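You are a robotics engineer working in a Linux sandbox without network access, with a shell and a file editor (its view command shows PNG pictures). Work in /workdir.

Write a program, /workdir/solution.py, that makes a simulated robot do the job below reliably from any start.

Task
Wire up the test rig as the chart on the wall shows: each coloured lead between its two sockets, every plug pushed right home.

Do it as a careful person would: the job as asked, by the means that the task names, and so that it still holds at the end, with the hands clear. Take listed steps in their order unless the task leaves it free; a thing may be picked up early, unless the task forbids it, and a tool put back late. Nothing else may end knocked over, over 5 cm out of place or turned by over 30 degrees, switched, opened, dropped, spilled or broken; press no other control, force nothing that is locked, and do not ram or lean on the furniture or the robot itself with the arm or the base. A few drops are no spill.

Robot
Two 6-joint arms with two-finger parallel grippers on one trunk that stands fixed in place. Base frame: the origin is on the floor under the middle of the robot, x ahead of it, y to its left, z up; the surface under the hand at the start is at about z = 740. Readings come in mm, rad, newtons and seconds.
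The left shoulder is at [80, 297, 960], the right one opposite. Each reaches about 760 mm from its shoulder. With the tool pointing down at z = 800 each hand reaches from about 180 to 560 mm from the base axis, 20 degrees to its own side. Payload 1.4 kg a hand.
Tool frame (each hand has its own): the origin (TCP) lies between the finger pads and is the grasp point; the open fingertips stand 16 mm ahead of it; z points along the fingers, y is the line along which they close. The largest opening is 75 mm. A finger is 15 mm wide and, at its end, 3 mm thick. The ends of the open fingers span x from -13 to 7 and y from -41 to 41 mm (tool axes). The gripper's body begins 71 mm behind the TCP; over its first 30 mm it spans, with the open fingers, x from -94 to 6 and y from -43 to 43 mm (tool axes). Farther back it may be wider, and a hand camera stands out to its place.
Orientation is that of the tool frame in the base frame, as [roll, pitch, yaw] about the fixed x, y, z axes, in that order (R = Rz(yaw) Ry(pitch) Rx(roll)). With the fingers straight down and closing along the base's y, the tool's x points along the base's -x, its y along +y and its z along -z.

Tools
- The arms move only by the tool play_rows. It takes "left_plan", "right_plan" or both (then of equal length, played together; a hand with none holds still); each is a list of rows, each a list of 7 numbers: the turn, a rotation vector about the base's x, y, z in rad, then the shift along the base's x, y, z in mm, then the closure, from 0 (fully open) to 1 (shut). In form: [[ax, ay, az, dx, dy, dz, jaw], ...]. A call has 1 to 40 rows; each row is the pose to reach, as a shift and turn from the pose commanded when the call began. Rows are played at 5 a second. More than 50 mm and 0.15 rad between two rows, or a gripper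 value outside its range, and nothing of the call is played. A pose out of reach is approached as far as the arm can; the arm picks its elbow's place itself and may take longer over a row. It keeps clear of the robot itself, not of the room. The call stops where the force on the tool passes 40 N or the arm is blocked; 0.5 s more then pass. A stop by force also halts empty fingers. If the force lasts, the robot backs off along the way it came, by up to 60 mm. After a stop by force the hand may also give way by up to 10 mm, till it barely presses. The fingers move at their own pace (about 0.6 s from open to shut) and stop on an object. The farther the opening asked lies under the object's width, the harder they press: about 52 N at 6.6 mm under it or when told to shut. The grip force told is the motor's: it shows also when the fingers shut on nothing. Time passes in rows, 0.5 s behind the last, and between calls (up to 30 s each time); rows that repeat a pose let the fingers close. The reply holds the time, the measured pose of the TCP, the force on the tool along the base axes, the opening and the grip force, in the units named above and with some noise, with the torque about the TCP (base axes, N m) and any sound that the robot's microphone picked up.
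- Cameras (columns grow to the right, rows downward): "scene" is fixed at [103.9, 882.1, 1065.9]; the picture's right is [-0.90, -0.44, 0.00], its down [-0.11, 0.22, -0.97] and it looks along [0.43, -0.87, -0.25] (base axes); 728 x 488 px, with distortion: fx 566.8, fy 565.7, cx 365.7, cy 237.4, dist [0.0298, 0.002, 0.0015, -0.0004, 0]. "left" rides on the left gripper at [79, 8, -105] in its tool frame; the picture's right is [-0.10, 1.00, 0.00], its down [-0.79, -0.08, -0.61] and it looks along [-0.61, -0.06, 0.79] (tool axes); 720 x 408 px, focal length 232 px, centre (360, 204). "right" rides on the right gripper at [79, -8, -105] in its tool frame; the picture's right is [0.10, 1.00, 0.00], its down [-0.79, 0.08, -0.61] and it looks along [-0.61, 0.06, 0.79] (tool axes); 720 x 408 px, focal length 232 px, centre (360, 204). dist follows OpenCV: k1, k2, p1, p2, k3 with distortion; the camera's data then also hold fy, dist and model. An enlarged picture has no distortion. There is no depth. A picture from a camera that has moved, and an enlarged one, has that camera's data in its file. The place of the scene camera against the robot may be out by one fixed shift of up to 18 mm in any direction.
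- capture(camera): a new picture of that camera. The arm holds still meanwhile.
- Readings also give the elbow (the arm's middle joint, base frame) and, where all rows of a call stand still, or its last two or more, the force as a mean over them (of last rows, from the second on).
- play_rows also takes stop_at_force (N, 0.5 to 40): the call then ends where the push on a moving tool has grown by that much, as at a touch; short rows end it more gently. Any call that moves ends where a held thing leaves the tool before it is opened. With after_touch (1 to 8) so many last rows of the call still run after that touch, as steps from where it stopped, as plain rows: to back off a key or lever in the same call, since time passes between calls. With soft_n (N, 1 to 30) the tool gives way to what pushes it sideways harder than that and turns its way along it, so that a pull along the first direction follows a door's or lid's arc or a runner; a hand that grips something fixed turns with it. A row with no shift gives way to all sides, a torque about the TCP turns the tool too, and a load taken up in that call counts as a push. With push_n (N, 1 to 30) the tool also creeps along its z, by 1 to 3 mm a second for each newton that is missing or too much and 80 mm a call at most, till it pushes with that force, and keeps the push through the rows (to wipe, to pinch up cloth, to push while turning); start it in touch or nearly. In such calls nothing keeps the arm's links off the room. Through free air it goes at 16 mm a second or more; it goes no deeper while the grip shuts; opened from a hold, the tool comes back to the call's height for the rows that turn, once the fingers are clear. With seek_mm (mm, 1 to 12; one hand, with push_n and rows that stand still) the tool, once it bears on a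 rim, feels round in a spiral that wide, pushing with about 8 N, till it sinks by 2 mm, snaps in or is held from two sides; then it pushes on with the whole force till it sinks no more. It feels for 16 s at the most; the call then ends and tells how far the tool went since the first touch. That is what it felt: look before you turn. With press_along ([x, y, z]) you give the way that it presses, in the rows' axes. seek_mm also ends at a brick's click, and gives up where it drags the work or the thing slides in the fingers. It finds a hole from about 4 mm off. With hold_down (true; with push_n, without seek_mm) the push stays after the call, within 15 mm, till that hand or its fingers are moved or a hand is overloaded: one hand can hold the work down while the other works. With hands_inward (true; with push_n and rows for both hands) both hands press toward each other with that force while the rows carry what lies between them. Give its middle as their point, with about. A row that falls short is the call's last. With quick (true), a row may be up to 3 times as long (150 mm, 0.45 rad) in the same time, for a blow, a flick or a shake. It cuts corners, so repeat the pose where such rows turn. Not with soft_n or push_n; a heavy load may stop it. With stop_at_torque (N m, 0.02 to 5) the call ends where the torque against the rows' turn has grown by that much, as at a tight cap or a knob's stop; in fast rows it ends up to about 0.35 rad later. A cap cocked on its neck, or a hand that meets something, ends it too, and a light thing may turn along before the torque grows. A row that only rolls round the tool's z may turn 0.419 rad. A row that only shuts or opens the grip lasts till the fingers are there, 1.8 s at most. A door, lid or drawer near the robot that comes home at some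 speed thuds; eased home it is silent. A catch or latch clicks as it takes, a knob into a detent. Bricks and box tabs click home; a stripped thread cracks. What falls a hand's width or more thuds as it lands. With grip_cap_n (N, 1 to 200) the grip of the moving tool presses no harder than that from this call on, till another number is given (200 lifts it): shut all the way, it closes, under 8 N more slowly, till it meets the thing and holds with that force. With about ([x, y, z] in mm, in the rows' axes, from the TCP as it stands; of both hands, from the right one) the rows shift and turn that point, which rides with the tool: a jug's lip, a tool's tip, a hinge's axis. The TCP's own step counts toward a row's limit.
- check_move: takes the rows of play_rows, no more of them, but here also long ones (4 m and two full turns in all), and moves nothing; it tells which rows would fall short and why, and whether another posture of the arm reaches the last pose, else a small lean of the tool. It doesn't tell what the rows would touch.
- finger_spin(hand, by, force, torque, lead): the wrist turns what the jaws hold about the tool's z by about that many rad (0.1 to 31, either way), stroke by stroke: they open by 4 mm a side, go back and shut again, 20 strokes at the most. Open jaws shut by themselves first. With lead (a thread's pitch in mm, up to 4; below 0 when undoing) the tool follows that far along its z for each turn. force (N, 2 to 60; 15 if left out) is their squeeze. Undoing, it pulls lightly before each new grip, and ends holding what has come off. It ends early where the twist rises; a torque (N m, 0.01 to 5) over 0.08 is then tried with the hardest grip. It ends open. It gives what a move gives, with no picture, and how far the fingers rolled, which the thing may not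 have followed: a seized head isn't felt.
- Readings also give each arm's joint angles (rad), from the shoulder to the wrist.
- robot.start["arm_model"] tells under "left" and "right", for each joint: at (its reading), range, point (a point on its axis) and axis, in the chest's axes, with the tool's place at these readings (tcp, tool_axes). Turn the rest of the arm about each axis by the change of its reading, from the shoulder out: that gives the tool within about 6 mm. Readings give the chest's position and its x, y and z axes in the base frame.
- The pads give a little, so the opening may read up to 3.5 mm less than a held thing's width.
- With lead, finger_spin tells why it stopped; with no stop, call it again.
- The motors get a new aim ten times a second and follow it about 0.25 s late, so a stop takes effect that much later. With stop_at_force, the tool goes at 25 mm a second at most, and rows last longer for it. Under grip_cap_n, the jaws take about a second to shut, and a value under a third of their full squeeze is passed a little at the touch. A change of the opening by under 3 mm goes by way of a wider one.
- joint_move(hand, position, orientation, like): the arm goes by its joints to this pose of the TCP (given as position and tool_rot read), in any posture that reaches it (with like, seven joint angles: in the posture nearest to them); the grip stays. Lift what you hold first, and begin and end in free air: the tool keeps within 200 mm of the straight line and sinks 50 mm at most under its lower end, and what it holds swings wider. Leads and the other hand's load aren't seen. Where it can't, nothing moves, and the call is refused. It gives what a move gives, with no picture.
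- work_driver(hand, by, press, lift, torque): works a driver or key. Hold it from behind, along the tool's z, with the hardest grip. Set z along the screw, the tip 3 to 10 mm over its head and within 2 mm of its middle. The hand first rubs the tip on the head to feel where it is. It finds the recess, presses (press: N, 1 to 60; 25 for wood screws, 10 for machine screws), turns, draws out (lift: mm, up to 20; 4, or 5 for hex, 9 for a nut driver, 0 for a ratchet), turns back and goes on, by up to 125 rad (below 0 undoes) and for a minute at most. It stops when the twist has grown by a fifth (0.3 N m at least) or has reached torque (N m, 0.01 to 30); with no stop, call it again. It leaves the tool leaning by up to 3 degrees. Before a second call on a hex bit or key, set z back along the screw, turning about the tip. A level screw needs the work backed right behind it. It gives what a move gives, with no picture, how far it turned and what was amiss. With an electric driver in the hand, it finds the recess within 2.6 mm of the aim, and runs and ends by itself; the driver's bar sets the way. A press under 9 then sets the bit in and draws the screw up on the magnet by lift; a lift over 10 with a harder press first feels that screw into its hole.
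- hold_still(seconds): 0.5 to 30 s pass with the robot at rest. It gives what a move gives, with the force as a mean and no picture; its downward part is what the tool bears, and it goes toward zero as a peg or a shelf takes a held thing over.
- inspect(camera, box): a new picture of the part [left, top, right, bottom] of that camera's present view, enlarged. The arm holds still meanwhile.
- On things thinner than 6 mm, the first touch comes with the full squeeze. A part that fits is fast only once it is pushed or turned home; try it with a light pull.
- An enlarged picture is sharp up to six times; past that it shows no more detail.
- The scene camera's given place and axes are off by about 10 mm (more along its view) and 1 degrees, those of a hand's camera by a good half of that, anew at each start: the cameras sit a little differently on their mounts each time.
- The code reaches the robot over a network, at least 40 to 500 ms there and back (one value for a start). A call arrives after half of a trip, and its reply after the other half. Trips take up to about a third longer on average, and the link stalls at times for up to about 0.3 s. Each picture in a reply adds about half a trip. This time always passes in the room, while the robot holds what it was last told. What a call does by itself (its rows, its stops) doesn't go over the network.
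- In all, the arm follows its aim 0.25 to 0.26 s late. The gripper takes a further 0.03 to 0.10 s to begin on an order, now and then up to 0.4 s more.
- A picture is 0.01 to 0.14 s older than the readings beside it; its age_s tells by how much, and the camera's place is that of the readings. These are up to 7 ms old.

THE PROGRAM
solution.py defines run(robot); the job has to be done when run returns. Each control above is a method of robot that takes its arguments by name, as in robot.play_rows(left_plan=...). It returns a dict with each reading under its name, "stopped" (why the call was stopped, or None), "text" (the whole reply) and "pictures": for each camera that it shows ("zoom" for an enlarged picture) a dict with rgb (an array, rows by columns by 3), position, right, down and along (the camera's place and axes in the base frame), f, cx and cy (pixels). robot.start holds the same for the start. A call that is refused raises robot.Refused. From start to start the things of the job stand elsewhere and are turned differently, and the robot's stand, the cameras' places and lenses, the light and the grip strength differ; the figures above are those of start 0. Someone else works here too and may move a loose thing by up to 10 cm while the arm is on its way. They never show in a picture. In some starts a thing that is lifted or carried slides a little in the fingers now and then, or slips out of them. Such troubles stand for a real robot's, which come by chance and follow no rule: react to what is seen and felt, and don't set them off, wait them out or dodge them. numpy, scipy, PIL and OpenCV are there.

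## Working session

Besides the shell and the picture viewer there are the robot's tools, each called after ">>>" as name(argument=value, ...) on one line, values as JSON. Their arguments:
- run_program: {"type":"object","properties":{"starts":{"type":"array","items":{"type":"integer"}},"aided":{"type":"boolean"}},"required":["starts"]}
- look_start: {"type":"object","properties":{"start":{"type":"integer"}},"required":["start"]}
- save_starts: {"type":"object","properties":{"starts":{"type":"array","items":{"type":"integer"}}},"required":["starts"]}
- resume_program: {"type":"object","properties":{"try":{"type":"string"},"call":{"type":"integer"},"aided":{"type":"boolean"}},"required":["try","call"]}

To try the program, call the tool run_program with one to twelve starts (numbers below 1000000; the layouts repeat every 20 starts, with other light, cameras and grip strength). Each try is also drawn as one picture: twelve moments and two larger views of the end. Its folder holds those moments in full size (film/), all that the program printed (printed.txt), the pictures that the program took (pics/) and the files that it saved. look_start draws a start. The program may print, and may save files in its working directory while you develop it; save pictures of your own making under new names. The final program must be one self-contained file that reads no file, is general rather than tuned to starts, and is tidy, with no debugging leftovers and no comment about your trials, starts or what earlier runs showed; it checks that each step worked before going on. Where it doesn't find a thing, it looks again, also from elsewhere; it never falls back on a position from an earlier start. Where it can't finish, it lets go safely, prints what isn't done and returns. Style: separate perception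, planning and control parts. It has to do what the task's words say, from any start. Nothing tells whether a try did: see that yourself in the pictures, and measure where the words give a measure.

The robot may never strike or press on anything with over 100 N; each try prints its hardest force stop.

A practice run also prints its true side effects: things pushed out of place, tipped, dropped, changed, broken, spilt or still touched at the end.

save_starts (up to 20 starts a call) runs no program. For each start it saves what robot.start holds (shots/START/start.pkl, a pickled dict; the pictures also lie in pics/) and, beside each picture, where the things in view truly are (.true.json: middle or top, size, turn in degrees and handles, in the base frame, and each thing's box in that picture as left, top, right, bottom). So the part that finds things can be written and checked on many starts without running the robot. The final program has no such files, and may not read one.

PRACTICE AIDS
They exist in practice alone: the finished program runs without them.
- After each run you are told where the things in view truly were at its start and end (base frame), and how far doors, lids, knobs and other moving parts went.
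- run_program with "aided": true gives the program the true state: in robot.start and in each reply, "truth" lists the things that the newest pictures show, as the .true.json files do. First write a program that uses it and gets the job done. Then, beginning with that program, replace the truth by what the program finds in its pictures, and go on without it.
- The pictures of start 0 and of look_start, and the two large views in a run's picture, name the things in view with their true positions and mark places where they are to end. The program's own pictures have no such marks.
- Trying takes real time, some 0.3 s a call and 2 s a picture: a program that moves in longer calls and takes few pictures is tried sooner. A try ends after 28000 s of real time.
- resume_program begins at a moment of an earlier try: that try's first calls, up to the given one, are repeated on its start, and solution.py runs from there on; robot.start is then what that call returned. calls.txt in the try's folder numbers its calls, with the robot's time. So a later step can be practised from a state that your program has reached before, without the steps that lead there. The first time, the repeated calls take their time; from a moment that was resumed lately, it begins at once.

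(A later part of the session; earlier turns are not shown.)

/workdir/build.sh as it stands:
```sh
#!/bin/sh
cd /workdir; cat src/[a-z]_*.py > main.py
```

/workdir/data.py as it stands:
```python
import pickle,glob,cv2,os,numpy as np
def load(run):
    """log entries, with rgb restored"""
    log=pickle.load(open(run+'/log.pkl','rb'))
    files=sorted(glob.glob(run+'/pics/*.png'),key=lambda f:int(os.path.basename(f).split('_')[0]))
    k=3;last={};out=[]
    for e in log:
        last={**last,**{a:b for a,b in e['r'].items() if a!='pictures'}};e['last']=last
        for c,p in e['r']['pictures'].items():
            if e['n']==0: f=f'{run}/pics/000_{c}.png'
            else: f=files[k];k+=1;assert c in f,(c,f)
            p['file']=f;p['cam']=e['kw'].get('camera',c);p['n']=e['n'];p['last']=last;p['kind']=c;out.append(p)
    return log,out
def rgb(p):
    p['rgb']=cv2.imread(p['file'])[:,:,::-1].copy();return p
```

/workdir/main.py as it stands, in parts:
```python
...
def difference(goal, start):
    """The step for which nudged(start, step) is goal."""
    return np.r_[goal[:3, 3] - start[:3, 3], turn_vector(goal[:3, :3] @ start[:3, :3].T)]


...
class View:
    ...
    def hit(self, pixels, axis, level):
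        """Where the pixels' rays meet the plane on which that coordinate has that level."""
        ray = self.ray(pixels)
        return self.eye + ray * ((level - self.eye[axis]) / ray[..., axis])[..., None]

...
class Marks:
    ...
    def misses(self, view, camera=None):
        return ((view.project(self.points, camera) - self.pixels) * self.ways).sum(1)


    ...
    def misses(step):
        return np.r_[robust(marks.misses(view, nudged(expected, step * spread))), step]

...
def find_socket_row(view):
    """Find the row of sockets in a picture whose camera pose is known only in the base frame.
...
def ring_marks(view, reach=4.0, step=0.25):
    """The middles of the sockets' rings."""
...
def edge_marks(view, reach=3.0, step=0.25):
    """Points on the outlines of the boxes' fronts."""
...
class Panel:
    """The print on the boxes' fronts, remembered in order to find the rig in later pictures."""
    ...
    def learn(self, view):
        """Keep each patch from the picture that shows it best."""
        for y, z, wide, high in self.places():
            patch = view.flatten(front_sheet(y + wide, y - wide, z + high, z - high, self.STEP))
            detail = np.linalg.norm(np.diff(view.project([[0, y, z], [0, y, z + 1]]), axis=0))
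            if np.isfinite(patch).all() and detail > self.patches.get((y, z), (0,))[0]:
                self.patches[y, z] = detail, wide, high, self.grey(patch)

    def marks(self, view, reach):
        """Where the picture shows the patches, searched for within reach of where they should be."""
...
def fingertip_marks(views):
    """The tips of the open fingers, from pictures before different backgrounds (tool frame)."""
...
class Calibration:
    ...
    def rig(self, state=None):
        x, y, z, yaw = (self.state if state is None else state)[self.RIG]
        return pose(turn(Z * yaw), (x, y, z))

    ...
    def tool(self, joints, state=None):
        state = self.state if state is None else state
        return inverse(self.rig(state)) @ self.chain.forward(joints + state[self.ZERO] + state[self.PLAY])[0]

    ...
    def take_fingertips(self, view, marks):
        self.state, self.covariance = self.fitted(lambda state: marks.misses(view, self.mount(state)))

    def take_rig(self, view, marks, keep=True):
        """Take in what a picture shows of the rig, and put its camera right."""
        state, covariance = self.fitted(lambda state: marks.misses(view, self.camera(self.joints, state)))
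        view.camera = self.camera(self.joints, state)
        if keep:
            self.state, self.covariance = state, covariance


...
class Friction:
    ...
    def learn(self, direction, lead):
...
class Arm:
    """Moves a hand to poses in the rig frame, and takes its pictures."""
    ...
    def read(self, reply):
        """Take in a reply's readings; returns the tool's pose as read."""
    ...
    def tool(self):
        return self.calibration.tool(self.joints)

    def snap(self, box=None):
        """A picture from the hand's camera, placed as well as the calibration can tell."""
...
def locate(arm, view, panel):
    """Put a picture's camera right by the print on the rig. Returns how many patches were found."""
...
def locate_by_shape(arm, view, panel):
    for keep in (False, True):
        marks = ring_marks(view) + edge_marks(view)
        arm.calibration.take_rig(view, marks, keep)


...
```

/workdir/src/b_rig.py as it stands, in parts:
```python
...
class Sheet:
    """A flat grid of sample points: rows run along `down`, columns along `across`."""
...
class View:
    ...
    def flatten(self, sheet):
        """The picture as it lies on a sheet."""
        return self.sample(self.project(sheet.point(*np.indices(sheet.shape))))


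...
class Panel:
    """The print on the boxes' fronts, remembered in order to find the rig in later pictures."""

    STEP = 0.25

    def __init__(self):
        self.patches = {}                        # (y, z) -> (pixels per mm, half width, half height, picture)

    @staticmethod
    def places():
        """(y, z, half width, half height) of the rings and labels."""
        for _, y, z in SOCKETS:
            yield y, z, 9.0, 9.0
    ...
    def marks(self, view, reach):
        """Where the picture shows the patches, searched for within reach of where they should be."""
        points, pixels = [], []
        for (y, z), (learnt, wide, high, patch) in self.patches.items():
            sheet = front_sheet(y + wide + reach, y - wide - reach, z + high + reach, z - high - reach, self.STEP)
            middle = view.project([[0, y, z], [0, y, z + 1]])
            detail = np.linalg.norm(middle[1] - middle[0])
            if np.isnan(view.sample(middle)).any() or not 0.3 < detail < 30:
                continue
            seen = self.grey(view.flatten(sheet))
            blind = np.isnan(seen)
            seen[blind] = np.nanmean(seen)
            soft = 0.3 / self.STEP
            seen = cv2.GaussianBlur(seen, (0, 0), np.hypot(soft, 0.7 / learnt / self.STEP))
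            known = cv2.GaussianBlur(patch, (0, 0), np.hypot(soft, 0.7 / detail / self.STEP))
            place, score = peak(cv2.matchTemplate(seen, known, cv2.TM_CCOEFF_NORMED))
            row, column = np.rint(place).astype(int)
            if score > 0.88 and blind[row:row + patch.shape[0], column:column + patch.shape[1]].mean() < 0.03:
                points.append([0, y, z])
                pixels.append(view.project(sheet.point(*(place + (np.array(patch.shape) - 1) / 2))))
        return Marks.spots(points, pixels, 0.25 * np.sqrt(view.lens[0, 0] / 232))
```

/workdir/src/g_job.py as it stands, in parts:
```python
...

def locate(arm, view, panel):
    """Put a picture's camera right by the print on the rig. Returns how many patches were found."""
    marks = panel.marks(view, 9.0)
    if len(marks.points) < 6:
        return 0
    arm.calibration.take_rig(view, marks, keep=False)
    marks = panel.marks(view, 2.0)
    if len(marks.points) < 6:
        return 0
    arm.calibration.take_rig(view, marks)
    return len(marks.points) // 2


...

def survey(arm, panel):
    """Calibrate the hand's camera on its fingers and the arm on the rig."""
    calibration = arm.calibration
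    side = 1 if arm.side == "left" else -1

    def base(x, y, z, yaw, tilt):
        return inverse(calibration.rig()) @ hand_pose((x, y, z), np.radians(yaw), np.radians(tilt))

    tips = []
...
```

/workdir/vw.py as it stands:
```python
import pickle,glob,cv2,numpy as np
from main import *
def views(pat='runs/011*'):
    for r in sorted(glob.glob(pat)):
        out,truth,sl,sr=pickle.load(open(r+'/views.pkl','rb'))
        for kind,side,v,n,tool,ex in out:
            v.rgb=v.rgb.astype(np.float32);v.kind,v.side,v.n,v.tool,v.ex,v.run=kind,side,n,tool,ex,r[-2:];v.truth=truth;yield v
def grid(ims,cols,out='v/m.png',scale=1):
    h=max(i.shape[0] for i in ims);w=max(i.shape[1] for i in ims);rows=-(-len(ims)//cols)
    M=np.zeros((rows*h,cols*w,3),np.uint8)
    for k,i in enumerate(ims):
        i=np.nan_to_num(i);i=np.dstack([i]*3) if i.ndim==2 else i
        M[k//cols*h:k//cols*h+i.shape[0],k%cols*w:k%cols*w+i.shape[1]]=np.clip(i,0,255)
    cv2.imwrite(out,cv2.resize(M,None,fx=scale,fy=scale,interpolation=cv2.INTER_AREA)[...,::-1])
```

View /workdir/v/m.png

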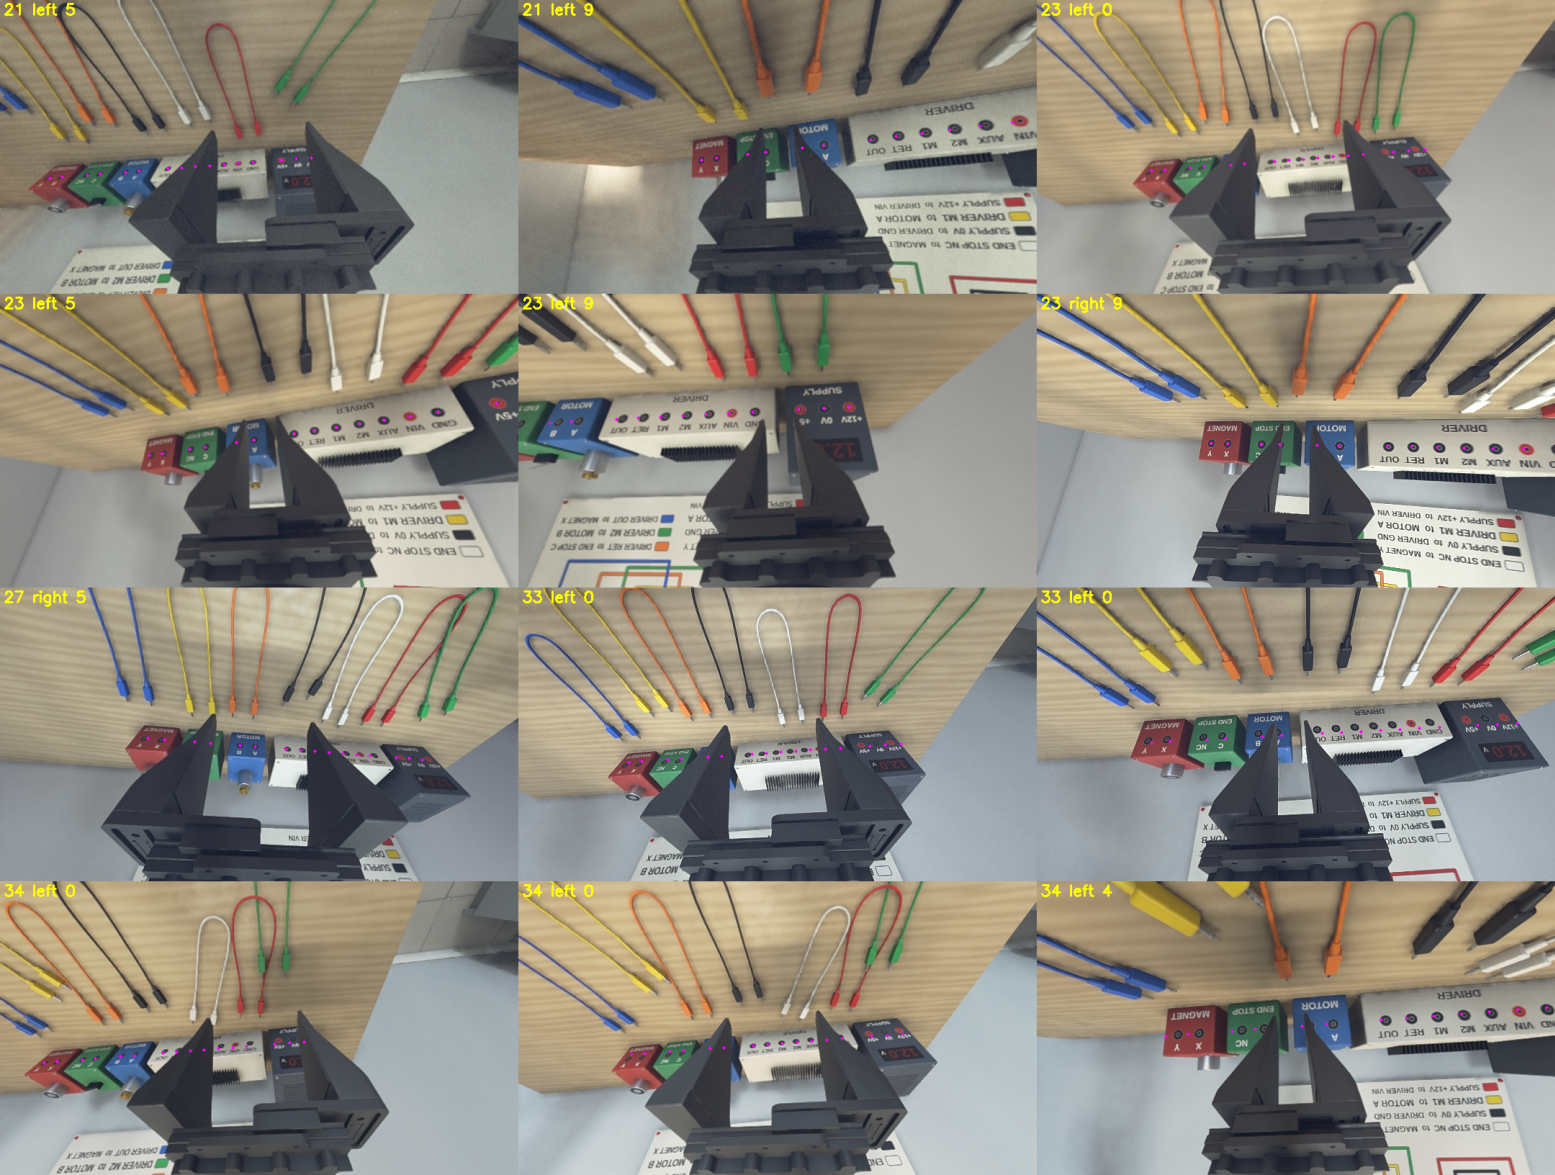

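View /workdir/v/n.png

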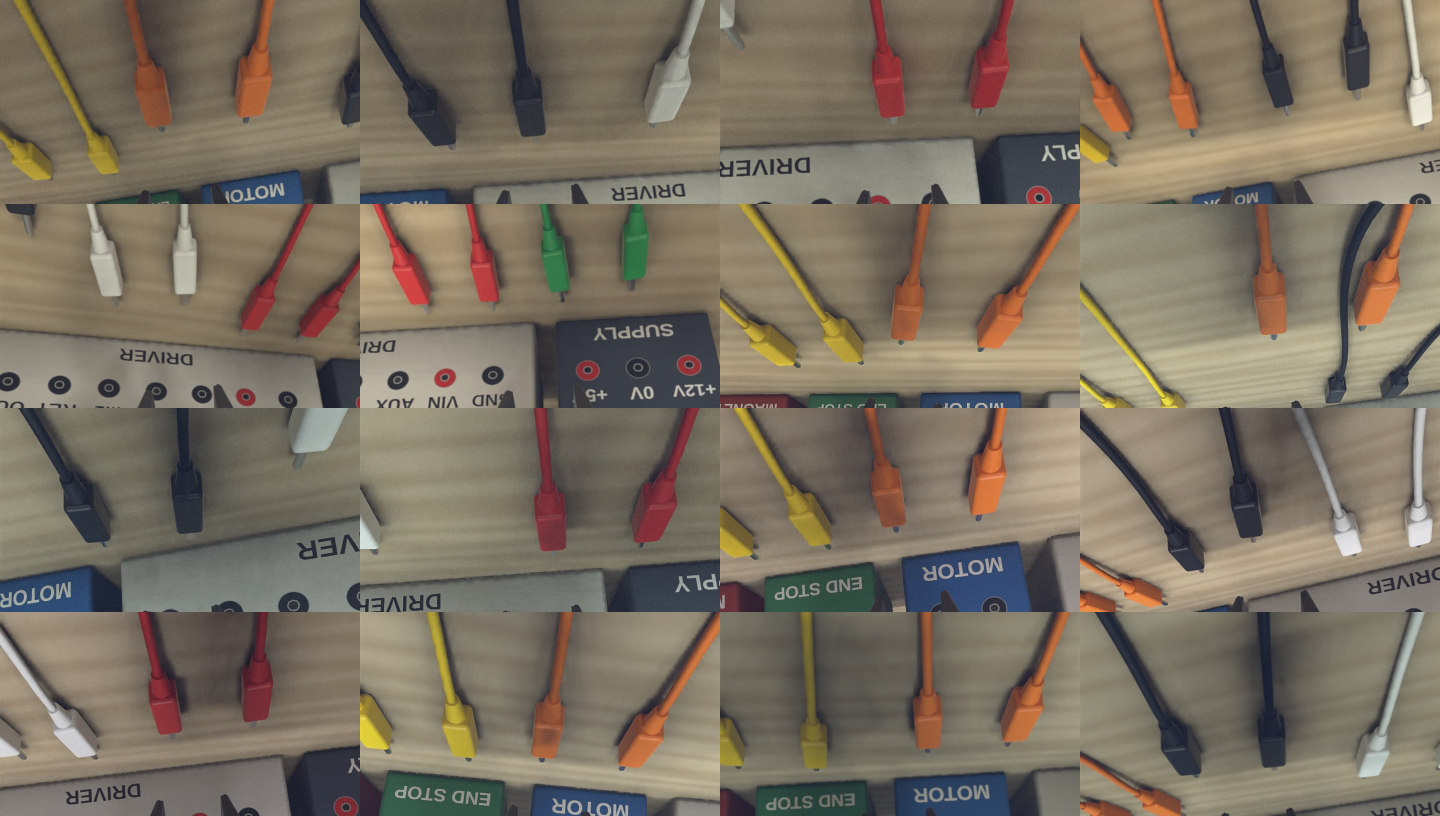

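```bash
cd /workdir; cat > rp.py <<'E'
"""offline replay of perception"""
import data,pickle,glob,numpy as np,cv2
from main import *
np.set_printoptions(precision=2,suppress=True,linewidth=200)
class Fake:
    def __init__(s,run):
        s.log,s.pics=data.load(run);s.start=s.log[0]['r'];s.pics=s.pics[3:]
    def capture(s,camera): return {'pictures':{camera:s.cur}}
    def inspect(s,camera,box): return {'pictures':{'zoom':s.cur}}
    def shots(s):
        s.arms={h:Arm(s,h) for h in('left','right')}
        for p in s.pics:
            s.cur=data.rgb(dict(p));a=s.arms[p['cam']];a.read(p['last'])
            yield a,p,a.snap(None if p['kind']!='zoom' else (0,0,1,1))
E
cat > t4.py <<'E'
from rp import *
import sys
from vw import grid
def inl(v,m):
    e=np.abs(m.misses(v));return f'{(e<3).sum()}/{len(e)} {np.median(e) if len(e) else 0:.1f}'
for run in sys.argv[1:]:
    f=Fake(run);panel=Panel();tips={'left':[],'right':[]};k={'left':0,'right':0};print(run)
    for a,p,v in f.shots():
        c=a.calibration
        if k[a.side]==0 and p['kind']=='zoom':
            v.camera,v.hidden[:]=c.given_mount,False;tips[a.side].append(v);m=fingertip_marks(tips[a.side]) if len(tips[a.side])>1 else None
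            if m: c.take_fingertips(v,m);print(' tips',len(tips[a.side]),c.state[4:7])
            continue
        if p['kind']=='zoom' or p['along'][2]>.2: continue
        k[a.side]+=1;T0=a.tool
        if k[a.side]==1:
            v.camera=c.rig()@v.camera;m=find_socket_row(v)
            c.state[1]=np.median(v.hit(m.pixels,0,c.state[0])[:,1]-m.points[:,1]);c.take_rig(v,m,keep=False)
        if k[a.side]<=3:
            locate_by_shape(a,v,panel);panel.learn(v);n=-1
        else: n=locate(a,v,panel)
        d=difference(a.tool,T0)
        print(' ',a.side[0],a.tool[:3,3].round(),n,'d',d[:3].round(1),np.degrees(d[3:]).round(1),'ring',inl(v,ring_marks(v)),'edge',inl(v,edge_marks(v)),'panel',inl(v,panel.marks(v,3)))
E
python3 t4.py runs/011_start33 runs/011_start34 runs/011_start23
```

```text
runs/011_start33
 tips 3 [4.89 4.42 4.95]
  l [-176.   30.  139.] -1 d [ -7.5 -30.2 -11.7] [1.8 4.  2.7] ring 26/26 0.3 edge 130/130 0.5 panel 72/72 0.0
  l [-93. 176. 111.] -1 d [-1.9  4.2  0.2] [-0.  -0.3 -0.7] ring 0/10 17.2 edge 64/68 1.9 panel 56/56 0.1
  l [-89. -13.  75.] -1 d [ 1.6 -3.3  1.1] [-0.2 -0.5  0.6] ring 8/12 1.2 edge 108/109 0.7 panel 66/66 0.0
  l [-172.  130.  190.] 18 d [ 9.1 -2.1 -4.3] [ 0.9 -1.  -0.7] ring 3/6 3.9 edge 90/90 0.8 panel 38/42 0.9
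  l [-182.  -29.  197.] 0 d [0. 0. 0.] [0. 0. 0.] ring 0/2 5.2 edge 66/66 1.0 panel 0/0 0.0
  l [-132. -143.  111.] 0 d [0. 0. 0.] [0. 0. 0.] ring 4/16 6.6 edge 65/66 1.4 panel 0/0 0.0
  l [-157.    5.   97.] 28 d [ 1.7  2.7 -0.9] [ 0.7 -0.2  0.2] ring 6/8 1.0 edge 100/100 0.6 panel 56/56 0.2
  l [-114.  140.  114.] 10 d [ 1.3 -4.6  1.4] [-1.   0.1  0. ] ring 0/2 12.8 edge 75/75 0.8 panel 22/28 0.6
 tips 2 [ 1.72 -7.01  9.99]
  r [-174. -323.  148.] -1 d [ -6.1 -46.3  -2.7] [-3.1  0.7 -0.5] ring 26/26 0.5 edge 130/130 0.6 panel 14/16 0.5
  r [ -90. -169.  114.] -1 d [-1.4  0.5 -0.7] [-0.3  0.2  0.1] ring 30/30 0.4 edge 137/137 0.8 panel 30/32 0.0
  r [ -95. -344.   68.] -1 d [-2.2 -1.4  0. ] [ 0.2  0.2 -0.4] ring 0/0 0.0 edge 53/54 0.4 panel 42/42 0.0
  r [-180. -329.  198.] 14 d [ 0.8 -0.2  1.6] [0.  0.1 0.1] ring 28/28 0.6 edge 111/111 0.5 panel 27/28 0.5
  r [-181. -172.  197.] 12 d [-1.5 -0.9  1.2] [-0.3  0.6  0.1] ring 20/20 0.9 edge 126/126 0.5 panel 23/24 0.6
  r [-115. -203.   63.] 15 d [ 0.7 -0.9  0. ] [-0.  -0.  -0.2] ring 0/0 0.0 edge 90/97 0.7 panel 30/30 0.3
runs/011_start34
 tips 2 [5.55 3.97 2.83]
  l [-177.  -23.  148.] -1 d [ -9.  -81.6  -5.2] [0.3 1.3 3.4] ring 30/30 0.3 edge 146/146 0.5 panel 76/76 0.0
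  l [-97. 174. 114.] -1 d [-6.4  0.2  1.1] [ 0.8 -0.5  0.8] ring 6/14 7.5 edge 61/61 1.5 panel 54/54 0.1
  l [-85.  -9.  77.] -1 d [ 1.4  3.  -0.3] [-0.6  0.6 -0.3] ring 1/6 7.9 edge 97/105 1.2 panel 66/66 0.1
  l [-183.  130.  195.] 0 d [0. 0. 0.] [0. 0. 0.] ring 5/12 4.9 edge 88/88 0.8 panel 3/4 0.4
  l [-180.  -31.  195.] 0 d [0. 0. 0.] [0. 0. 0.] ring 2/10 7.7 edge 83/83 1.0 panel 0/0 0.0
  l [ -82. -203.   66.] 4 d [-5.6 -0.7 -4. ] [ 0.3  0.7 -0.9] ring 2/10 11.5 edge 74/78 1.5 panel 9/16 2.9
  l [-124.  -50.   58.] 26 d [0.8 1.8 0.3] [-0.1 -0.5  0.6] ring 2/4 5.0 edge 101/102 1.1 panel 52/52 0.2
  l [-82. 106.  66.] 15 d [ 6.1 -0.9 -1. ] [-0.9  0.8  0.8] ring 2/6 7.4 edge 104/109 0.8 panel 33/42 1.0
 tips 2 [-1.62  8.53 12.85]
  r [-176. -415.  137.] -1 d [  -8.3 -136.2  -16.3] [-3.   4.1  0.6] ring 16/16 0.2 edge 90/90 0.6 panel 2/2 0.9
  r [ -90. -169.  118.] -1 d [ 0.2 -0.6  1.2] [-0.2  0.5  0.2] ring 1/4 11.0 edge 93/97 1.8 panel 30/30 0.1
  r [ -95. -341.   63.] -1 d [-0.4  1.3 -1.7] [-0.3  0.1  0.2] ring 11/16 0.8 edge 63/66 1.2 panel 44/44 0.0
  r [-179. -332.  203.] 12 d [-1.6 -2.4  4.7] [-0.8  1.8 -0.9] ring 19/22 0.8 edge 88/88 0.8 panel 24/24 0.4
runs/011_start23
 tips 2 [-3.42 -3.86  2.61]
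  l [-177.   78.  147.] -1 d [-9.2 18.1 -4.6] [0.4 2.2 1.2] ring 24/24 0.3 edge 140/140 0.6 panel 66/66 0.0
  l [-89. 171. 114.] -1 d [-0.3  3.   1.9] [-0.1  0.4  0.2] ring 0/2 18.8 edge 66/66 1.3 panel 56/56 0.0
  l [-90. -12.  73.] -1 d [-0.2 -2.4 -2.7] [ 0.1 -0.2  0.6] ring 10/14 0.8 edge 112/112 0.9 panel 64/64 0.0
  l [-171.  130.  186.] 11 d [10.  -1.1 -6.4] [ 0.8 -1.6 -0.9] ring 5/8 1.0 edge 70/70 0.9 panel 21/26 0.8
  l [-181.  -29.  198.] 0 d [0. 0. 0.] [0. 0. 0.] ring 0/0 0.0 edge 54/54 1.1 panel 0/0 0.0
  l [-138. -116.  103.] 5 d [-0.8  4.   3.6] [ 0.3  0.1 -0.1] ring 16/18 1.3 edge 103/103 1.3 panel 8/14 2.2
  l [-89.   4. 107.] 22 d [ 0.9 -2.6 -1.8] [ 0.   0.3 -0.2] ring 7/12 1.6 edge 87/92 1.2 panel 44/44 0.3
  l [-73. 135. 110.] 9 d [ 2.4 -5.4 -0.8] [-0.4  0.2 -0.2] ring 3/6 4.0 edge 97/97 1.7 panel 14/18 1.0
 tips 2 [ 2.75 -0.85  1.58]
  r [-178. -273.  149.] -1 d [-8.6  4.2 -4. ] [-1.7  1.  -0.7] ring 24/24 0.4 edge 149/149 0.3 panel 23/26 0.6
  r [ -90. -169.  112.] -1 d [-0.8  0.4 -0.9] [-0.1  0.1  0.1] ring 32/32 0.3 edge 138/141 0.6 panel 25/28 0.7
  r [ -91. -339.   67.] -1 d [1.5 4.2 0.3] [0.4 0.6 0.4] ring 16/16 0.7 edge 86/86 0.8 panel 18/20 0.0
  r [-180. -333.  199.] 11 d [-0.2 -1.3  1.8] [-0.1  0.2 -0.3] ring 15/22 1.1 edge 125/125 0.7 panel 22/26 0.4
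  r [-180. -168.  194.] 16 d [ 0.5  1.1 -3.4] [-0.2 -0.1 -0.2] ring 20/20 0.7 edge 125/125 0.4 panel 32/32 0.3
  r [-132. -203.   64.] 9 d [-0.3  1.5  0.3] [ 0.4 -0.2 -0. ] ring 8/16 3.0 edge 99/99 1.3 panel 22/28 1.5
```

```bash
cd /workdir; python3 - <<'E'
s=open('src/b_rig.py').read()
s=s.replace("    STEP = 0.25\n","    STEP = 0.5\n").replace("score > 0.88","score > 0.85")
open('src/b_rig.py','w').write(s)
s=open('src/g_job.py').read()
a=s.index("def locate(");b=s.index("def survey(")
s=s[:a]+'''def locate(arm, view, panel, keep=True):
    """Put a picture's camera right by the print on the rig. Returns how many patches fit."""
    expected = view.camera
    for reach in (15.0, 3.0):
        marks = panel.marks(view, reach)
        if len(marks.points) < 8:
            view.camera = expected
            return 0
        arm.calibration.take_rig(view, marks, keep and reach < 5)
    return int((np.abs(marks.misses(view)) < 4).sum()) // 2


def locate_by_shape(arm, view, panel):
    """Fit the camera to rings and edges; remember the print if they fit well."""
    arm.calibration.take_rig(view, ring_marks(view), keep=False)
    rings = ring_marks(view)
    arm.calibration.take_rig(view, rings + edge_marks(view), keep=False)
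    if (np.abs(rings.misses(view)) < 3).sum() < max(10, 0.8 * len(rings.points)):
        return False
    arm.calibration.take_rig(view, rings + edge_marks(view))
    panel.learn(view)
    return True


'''+s[b:]
open('src/g_job.py','w').write(s)
s=open('t4.py').read()
s=s.replace("locate_by_shape(a,v,panel);panel.learn(v);n=-1","n=locate(a,v,panel,False) if k[a.side]>1 else 0;n=(n,locate_by_shape(a,v,panel))")
open('t4.py','w').write(s)
E
./build.sh; time python3 t4.py runs/011_start33 runs/011_start34 runs/011_start23 runs/011_start21
```

```text
runs/011_start33
 tips 3 [4.89 4.42 4.95]
  l [-176.   30.  139.] (0, True) d [ -7.5 -30.2 -11.7] [1.8 4.  2.7] ring 26/26 0.3 edge 130/130 0.5 panel 72/72 0.0
  l [-85. 163. 112.] (23, True) d [ 6.3 -8.5  0.8] [-1.1  1.1 -0.6] ring 24/24 0.4 edge 104/104 0.8 panel 56/56 0.0
  l [-92. -16.  76.] (34, True) d [ 1.3  0.  -0.2] [0.3 0.2 0.2] ring 26/26 0.4 edge 142/142 0.8 panel 70/70 0.0
  l [-175.  128.  197.] 28 d [-0.1 -0.5  0.2] [-0.1 -0.  -0.2] ring 20/20 0.3 edge 124/124 0.5 panel 56/56 0.1
  l [-188.  -22.  204.] 32 d [-0.4  0.7  0.1] [0.1 0.1 0.1] ring 24/24 0.5 edge 99/99 0.4 panel 64/64 0.2
  l [-135. -137.  116.] 35 d [ 2.  -1.2  0.1] [ 0.1 -0.5  0.6] ring 26/26 0.6 edge 144/144 0.6 panel 70/70 0.2
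  l [-161.    3.   99.] 31 d [-0.9 -1.3 -0.7] [ 0.   0.1 -0.4] ring 20/20 0.4 edge 141/141 0.6 panel 60/60 0.2
  l [-113.  134.  115.] 31 d [ 0.7 -0.2  0.9] [-0.  -0.1  0. ] ring 22/22 0.3 edge 116/116 0.6 panel 62/62 0.2
 tips 2 [ 1.72 -7.01  9.99]
  r [-175. -324.  146.] (0, True) d [ -7.1 -46.3  -4.3] [-3.1  0.3 -0.5] ring 26/26 0.4 edge 127/127 0.5 panel 72/72 0.4
  r [ -91. -169.  113.] (39, True) d [-0.6  0.   0.1] [-0.4  0.2  0. ] ring 30/30 0.4 edge 135/135 0.7 panel 78/78 0.2
  r [ -93. -338.   65.] (22, True) d [ 1.2  5.  -1.6] [0.4 1.1 0. ] ring 16/16 0.5 edge 84/84 0.7 panel 44/44 0.0
  r [-182. -329.  197.] 35 d [ 1.7 -0.5  0.4] [ 0.  -0.2 -0.1] ring 28/28 0.5 edge 111/111 0.5 panel 70/70 0.2
  r [-183. -172.  195.] 26 d [ 0.2 -0.  -1.5] [-0.2  0.1  0.1] ring 20/20 0.4 edge 129/129 0.5 panel 52/52 0.2
  r [-116. -198.   61.] 35 d [-0.7  1.3  0.1] [-0.1 -0.   0.2] ring 28/28 0.6 edge 130/136 0.9 panel 70/70 0.2
runs/011_start34
 tips 2 [5.55 3.97 2.83]
  l [-177.  -23.  148.] (0, True) d [ -9.  -81.6  -5.2] [0.3 1.3 3.4] ring 30/30 0.3 edge 146/146 0.5 panel 76/76 0.0
  l [-80. 161. 113.] (25, True) d [ 10.5 -12.2   0.5] [-1.7  2.1 -0.3] ring 24/24 0.3 edge 103/104 0.7 panel 56/56 0.0
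  l [-83. -20.  76.] (36, True) d [0.9 1.7 0.3] [ 0.   0.1 -0.1] ring 26/26 0.4 edge 147/147 0.8 panel 74/74 0.0
  l [-170.  126.  198.] 28 d [ 1.5 -1.2 -1.7] [-0.3 -0.2 -0.1] ring 20/20 0.4 edge 121/121 0.6 panel 56/56 0.2
  l [-180.  -33.  197.] 30 d [ 0.8  0.3 -0.7] [ 0.1 -0.1  0.3] ring 22/22 0.4 edge 112/112 0.6 panel 60/60 0.2
  l [ -91. -212.   66.] 26 d [ 0.1  0.3 -1.5] [ 0.4  0.2 -0.3] ring 20/20 0.5 edge 98/98 0.9 panel 52/52 0.2
  l [-123.  -60.   57.] 34 d [ 0.5 -1.9 -0.6] [-0.2 -0.1 -0.2] ring 24/24 0.5 edge 143/143 0.7 panel 68/68 0.1
  l [-76.  94.  66.] 36 d [ 0.2 -0.2  0.9] [ 0.3 -0.1  0. ] ring 26/26 0.4 edge 143/143 0.8 panel 72/72 0.2
 tips 2 [-1.62  8.53 12.85]
  r [-176. -415.  137.] (0, True) d [  -8.4 -136.2  -16.2] [-3.   4.1  0.6] ring 16/16 0.3 edge 90/90 0.6 panel 22/22 0.4
  r [ -90. -168.  117.] (12, False) d [0. 0. 0.] [0. 0. 0.] ring 22/28 0.4 edge 98/104 1.1 panel 24/24 0.2
  r [ -95. -343.   63.] (8, False) d [0. 0. 0.] [0. 0. 0.] ring 11/16 0.6 edge 62/66 1.1 panel 15/16 0.2
  r [-179. -332.  202.] 10 d [-2.2 -2.4  4.7] [-0.6  1.1 -0.5] ring 20/22 0.5 edge 89/89 0.8 panel 20/20 0.2
runs/011_start23
 tips 2 [-3.42 -3.86  2.61]
  l [-177.   78.  147.] (0, True) d [-9.2 18.1 -4.6] [0.4 2.2 1.2] ring 24/24 0.3 edge 140/140 0.6 panel 66/66 0.0
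  l [-87. 162. 113.] (19, True) d [ 2.1 -6.2  0.6] [-0.6  0.9 -0.3] ring 20/20 0.4 edge 106/106 0.8 panel 56/56 0.0
  l [-95. -13.  74.] (33, True) d [ 1.8  1.6 -2.4] [0.4 0.6 0.4] ring 22/22 0.5 edge 141/141 0.7 panel 68/68 0.0
  l [-177.  126.  192.] 28 d [ 2.1 -1.6 -1. ] [ 0.  -0.3 -0.1] ring 20/20 0.4 edge 114/114 0.7 panel 56/56 0.3
  l [-189.  -23.  204.] 29 d [ 0.   0.4 -1. ] [-0.1  0.2  0.2] ring 22/22 0.3 edge 79/79 0.6 panel 58/58 0.3
  l [-140. -115.  103.] 28 d [ 2.  -0.2 -0.8] [ 0.4 -0.3  0.3] ring 22/22 0.6 edge 111/111 0.7 panel 56/56 0.3
  l [-94.   2. 109.] 27 d [-2.1 -2.3  0.3] [-0.2  0.3 -0.2] ring 20/20 0.4 edge 117/117 0.6 panel 54/54 0.2
  l [-78. 133. 113.] 28 d [ 1.2 -0.1  1.5] [-0.  -0.3 -0.2] ring 20/20 0.3 edge 111/111 0.7 panel 56/56 0.2
 tips 2 [ 2.75 -0.85  1.58]
  r [-178. -273.  149.] (0, True) d [-8.6  4.2 -4. ] [-1.7  1.  -0.7] ring 24/24 0.4 edge 149/149 0.3 panel 72/72 0.2
  r [ -91. -169.  112.] (41, True) d [-0.9  0.4 -1.1] [-0.1 -0.   0.1] ring 32/32 0.3 edge 138/141 0.7 panel 82/82 0.2
  r [ -92. -339.   67.] (23, True) d [1.5 4.5 0.4] [0.4 0.6 0.3] ring 16/16 0.7 edge 86/86 0.8 panel 44/44 0.0
  r [-179. -332.  197.] 36 d [ 1.  -1.   0.7] [-0.1 -0.  -0.4] ring 28/28 0.4 edge 126/126 0.4 panel 72/72 0.2
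  r [-180. -168.  194.] 26 d [-0.2  0.6 -2.2] [-0.1  0.1 -0.1] ring 20/20 0.4 edge 125/125 0.4 panel 52/52 0.2
  r [-130. -205.   64.] 23 d [ 1.7 -0.  -0.2] [ 0.2 -0.1 -0.2] ring 16/16 0.8 edge 99/99 0.6 panel 46/46 0.3
runs/011_start21
 tips 2 [-2.18 -2.64  4.42]
  l [-178.  -24.  147.] (0, True) d [ -9.6 -82.6  -5.8] [ 0.7  1.9 -0.4] ring 26/26 0.3 edge 136/136 0.5 panel 74/74 0.0
  l [-89. 168. 112.] (23, True) d [-0.1 -4.8  0.4] [-0.5  0.5 -0.1] ring 20/20 0.2 edge 99/100 0.7 panel 56/56 0.0
  l [-88. -13.  79.] (31, True) d [ 1.5  0.6 -0.1] [-0.1  0.2 -0.1] ring 22/22 0.3 edge 135/135 0.6 panel 62/62 0.0
  l [-184.  126.  195.] 27 d [ 1.2 -0.5 -0.4] [-0.1 -0.1 -0.2] ring 20/20 0.4 edge 118/118 0.6 panel 54/54 0.3
  l [-179.  -29.  196.] 31 d [0.5 0.2 0.2] [-0.  -0.1  0.2] ring 22/22 0.2 edge 100/100 0.5 panel 62/62 0.3
  l [-140. -200.   65.] 21 d [ 0.6 -0.5 -1.2] [ 0.2  0.1 -0.1] ring 14/14 0.3 edge 89/89 0.6 panel 42/42 0.2
  l [-110.  -81.   59.] 34 d [-0.8 -2.  -1.4] [-0.1  0.2 -0.3] ring 26/26 0.2 edge 140/140 0.6 panel 68/68 0.2
  l [-68.  72.  69.] 24 d [ 0.1 -0.7  0.8] [-0.1 -0.1  0. ] ring 16/16 0.3 edge 84/86 0.7 panel 48/48 0.2
 tips 2 [0.06 1.1  3.8 ]
  r [-178. -374.  147.] (0, True) d [ -8.5 -94.9  -4.4] [-0.9  1.1 -0.9] ring 24/24 0.2 edge 131/131 0.4 panel 66/66 0.3
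  r [ -91. -168.  114.] (41, True) d [-1.7  0.4  0.3] [-0.3  0.1  0.1] ring 32/32 0.2 edge 140/141 0.7 panel 82/82 0.3
  r [ -90. -339.   69.] (21, True) d [ 0.3  3.3 -0.9] [0.1 0.4 0.2] ring 14/14 0.5 edge 88/88 0.5 panel 42/42 0.0
  r [-178. -332.  196.] 35 d [ 1.4 -0.6  0.5] [-0.4  0.2 -0.4] ring 28/28 0.3 edge 124/124 0.5 panel 70/70 0.3
real	0m13.563s
user	0m13.633s
sys	0m0.132s
```

```bash
cd /workdir; cat > mkviews.py <<'E'
from rp import *
import sys
out=[]
for run in sorted(glob.glob('runs/011*')):
    f=Fake(run);panel=Panel();tips={'left':[],'right':[]};k={'left':0,'right':0}
    for a,p,v in f.shots():
        c=a.calibration
        if run.endswith('34') and a.side=='right': continue
        if k[a.side]==0 and p['kind']=='zoom':
            v.camera,v.hidden[:]=c.given_mount,False;tips[a.side].append(v);m=fingertip_marks(tips[a.side]) if len(tips[a.side])>1 else None
            if m: c.take_fingertips(v,m)
            continue
        kind='chart' if p['along'][2]>.2 else 'zoom' if p['kind']=='zoom' else 'bench' if p['along'][2]<-.6 else 'close' if a.opening<50 else 'survey'
        if kind not in('chart','zoom'):
            k[a.side]+=1
            if k[a.side]==1:
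                v.camera=c.rig()@v.camera;m=find_socket_row(v)
                c.state[1]=np.median(v.hit(m.pixels,0,c.state[0])[:,1]-m.points[:,1]);c.take_rig(v,m,keep=False)
            if k[a.side]<=3:
                if k[a.side]>1: locate(a,v,panel,False)
                locate_by_shape(a,v,panel)
            else: locate(a,v,panel)
        v.rgb=v.rgb.astype(np.uint8);v.kind,v.side,v.run,v.tool=kind,a.side,run[-2:],a.tool;v.truth=pickle.load(open(run+'/views.pkl','rb'))[1];v.rig=c.rig();out.append(v)
pickle.dump(out,open('views11.pkl','wb'))
E
python3 mkviews.py; cat >> vw.py <<'E'
def load(f='views11.pkl'):
    V=pickle.load(open(f,'rb'))
    for v in V: v.rgb=v.rgb.astype(np.float32)
    return V
E
cat > t5.py <<'E'
from vw import *
V=load()
S=np.full((700,1400,3),40,np.uint8)
for v in V:
    if v.kind not in('bench','close'): continue
    o=v.flatten(Sheet(np.array([-20,260,6.]),-X,-Y,(240,640)));ref=np.nanmedian(o.reshape(-1,3),0)
    o=cv2.GaussianBlur(o,(0,0),.5)
    g=np.linalg.norm([cv2.Sobel(np.log(o+8),-1,1,0),cv2.Sobel(np.log(o+8),-1,0,1)],axis=(0,3))
    px=o[np.isfinite(g)&(g<.35)][::3];f=np.log(px+8)-np.log(ref+8)
    c1,c2,l=f[:,0]-f[:,1],f[:,2]-f[:,1],f.mean(1)
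    col=np.clip(px/ref*[170,155,125],0,255)
    S[np.clip(350-c2*280,0,699).astype(int),np.clip(350+c1*250,0,699).astype(int)]=col
    S[np.clip(200-l*280,0,699).astype(int),np.clip(1050+(c2-c1)*200,700,1399).astype(int)]=col
for t in np.arange(-1.5,1.6,.5):
    cv2.putText(S,str(t),(int(350+t*250),690),0,.4,(255,255,255));cv2.putText(S,str(t),(0,int(350-t*280)),0,.4,(255,255,255))
    cv2.putText(S,str(t),(int(1050+t*200),690),0,.4,(255,255,255));cv2.putText(S,str(t),(700,int(200-t*280)),0,.4,(255,255,255))
grid([S],1)
E
python3 t5.py
```

```text
(no output)
```

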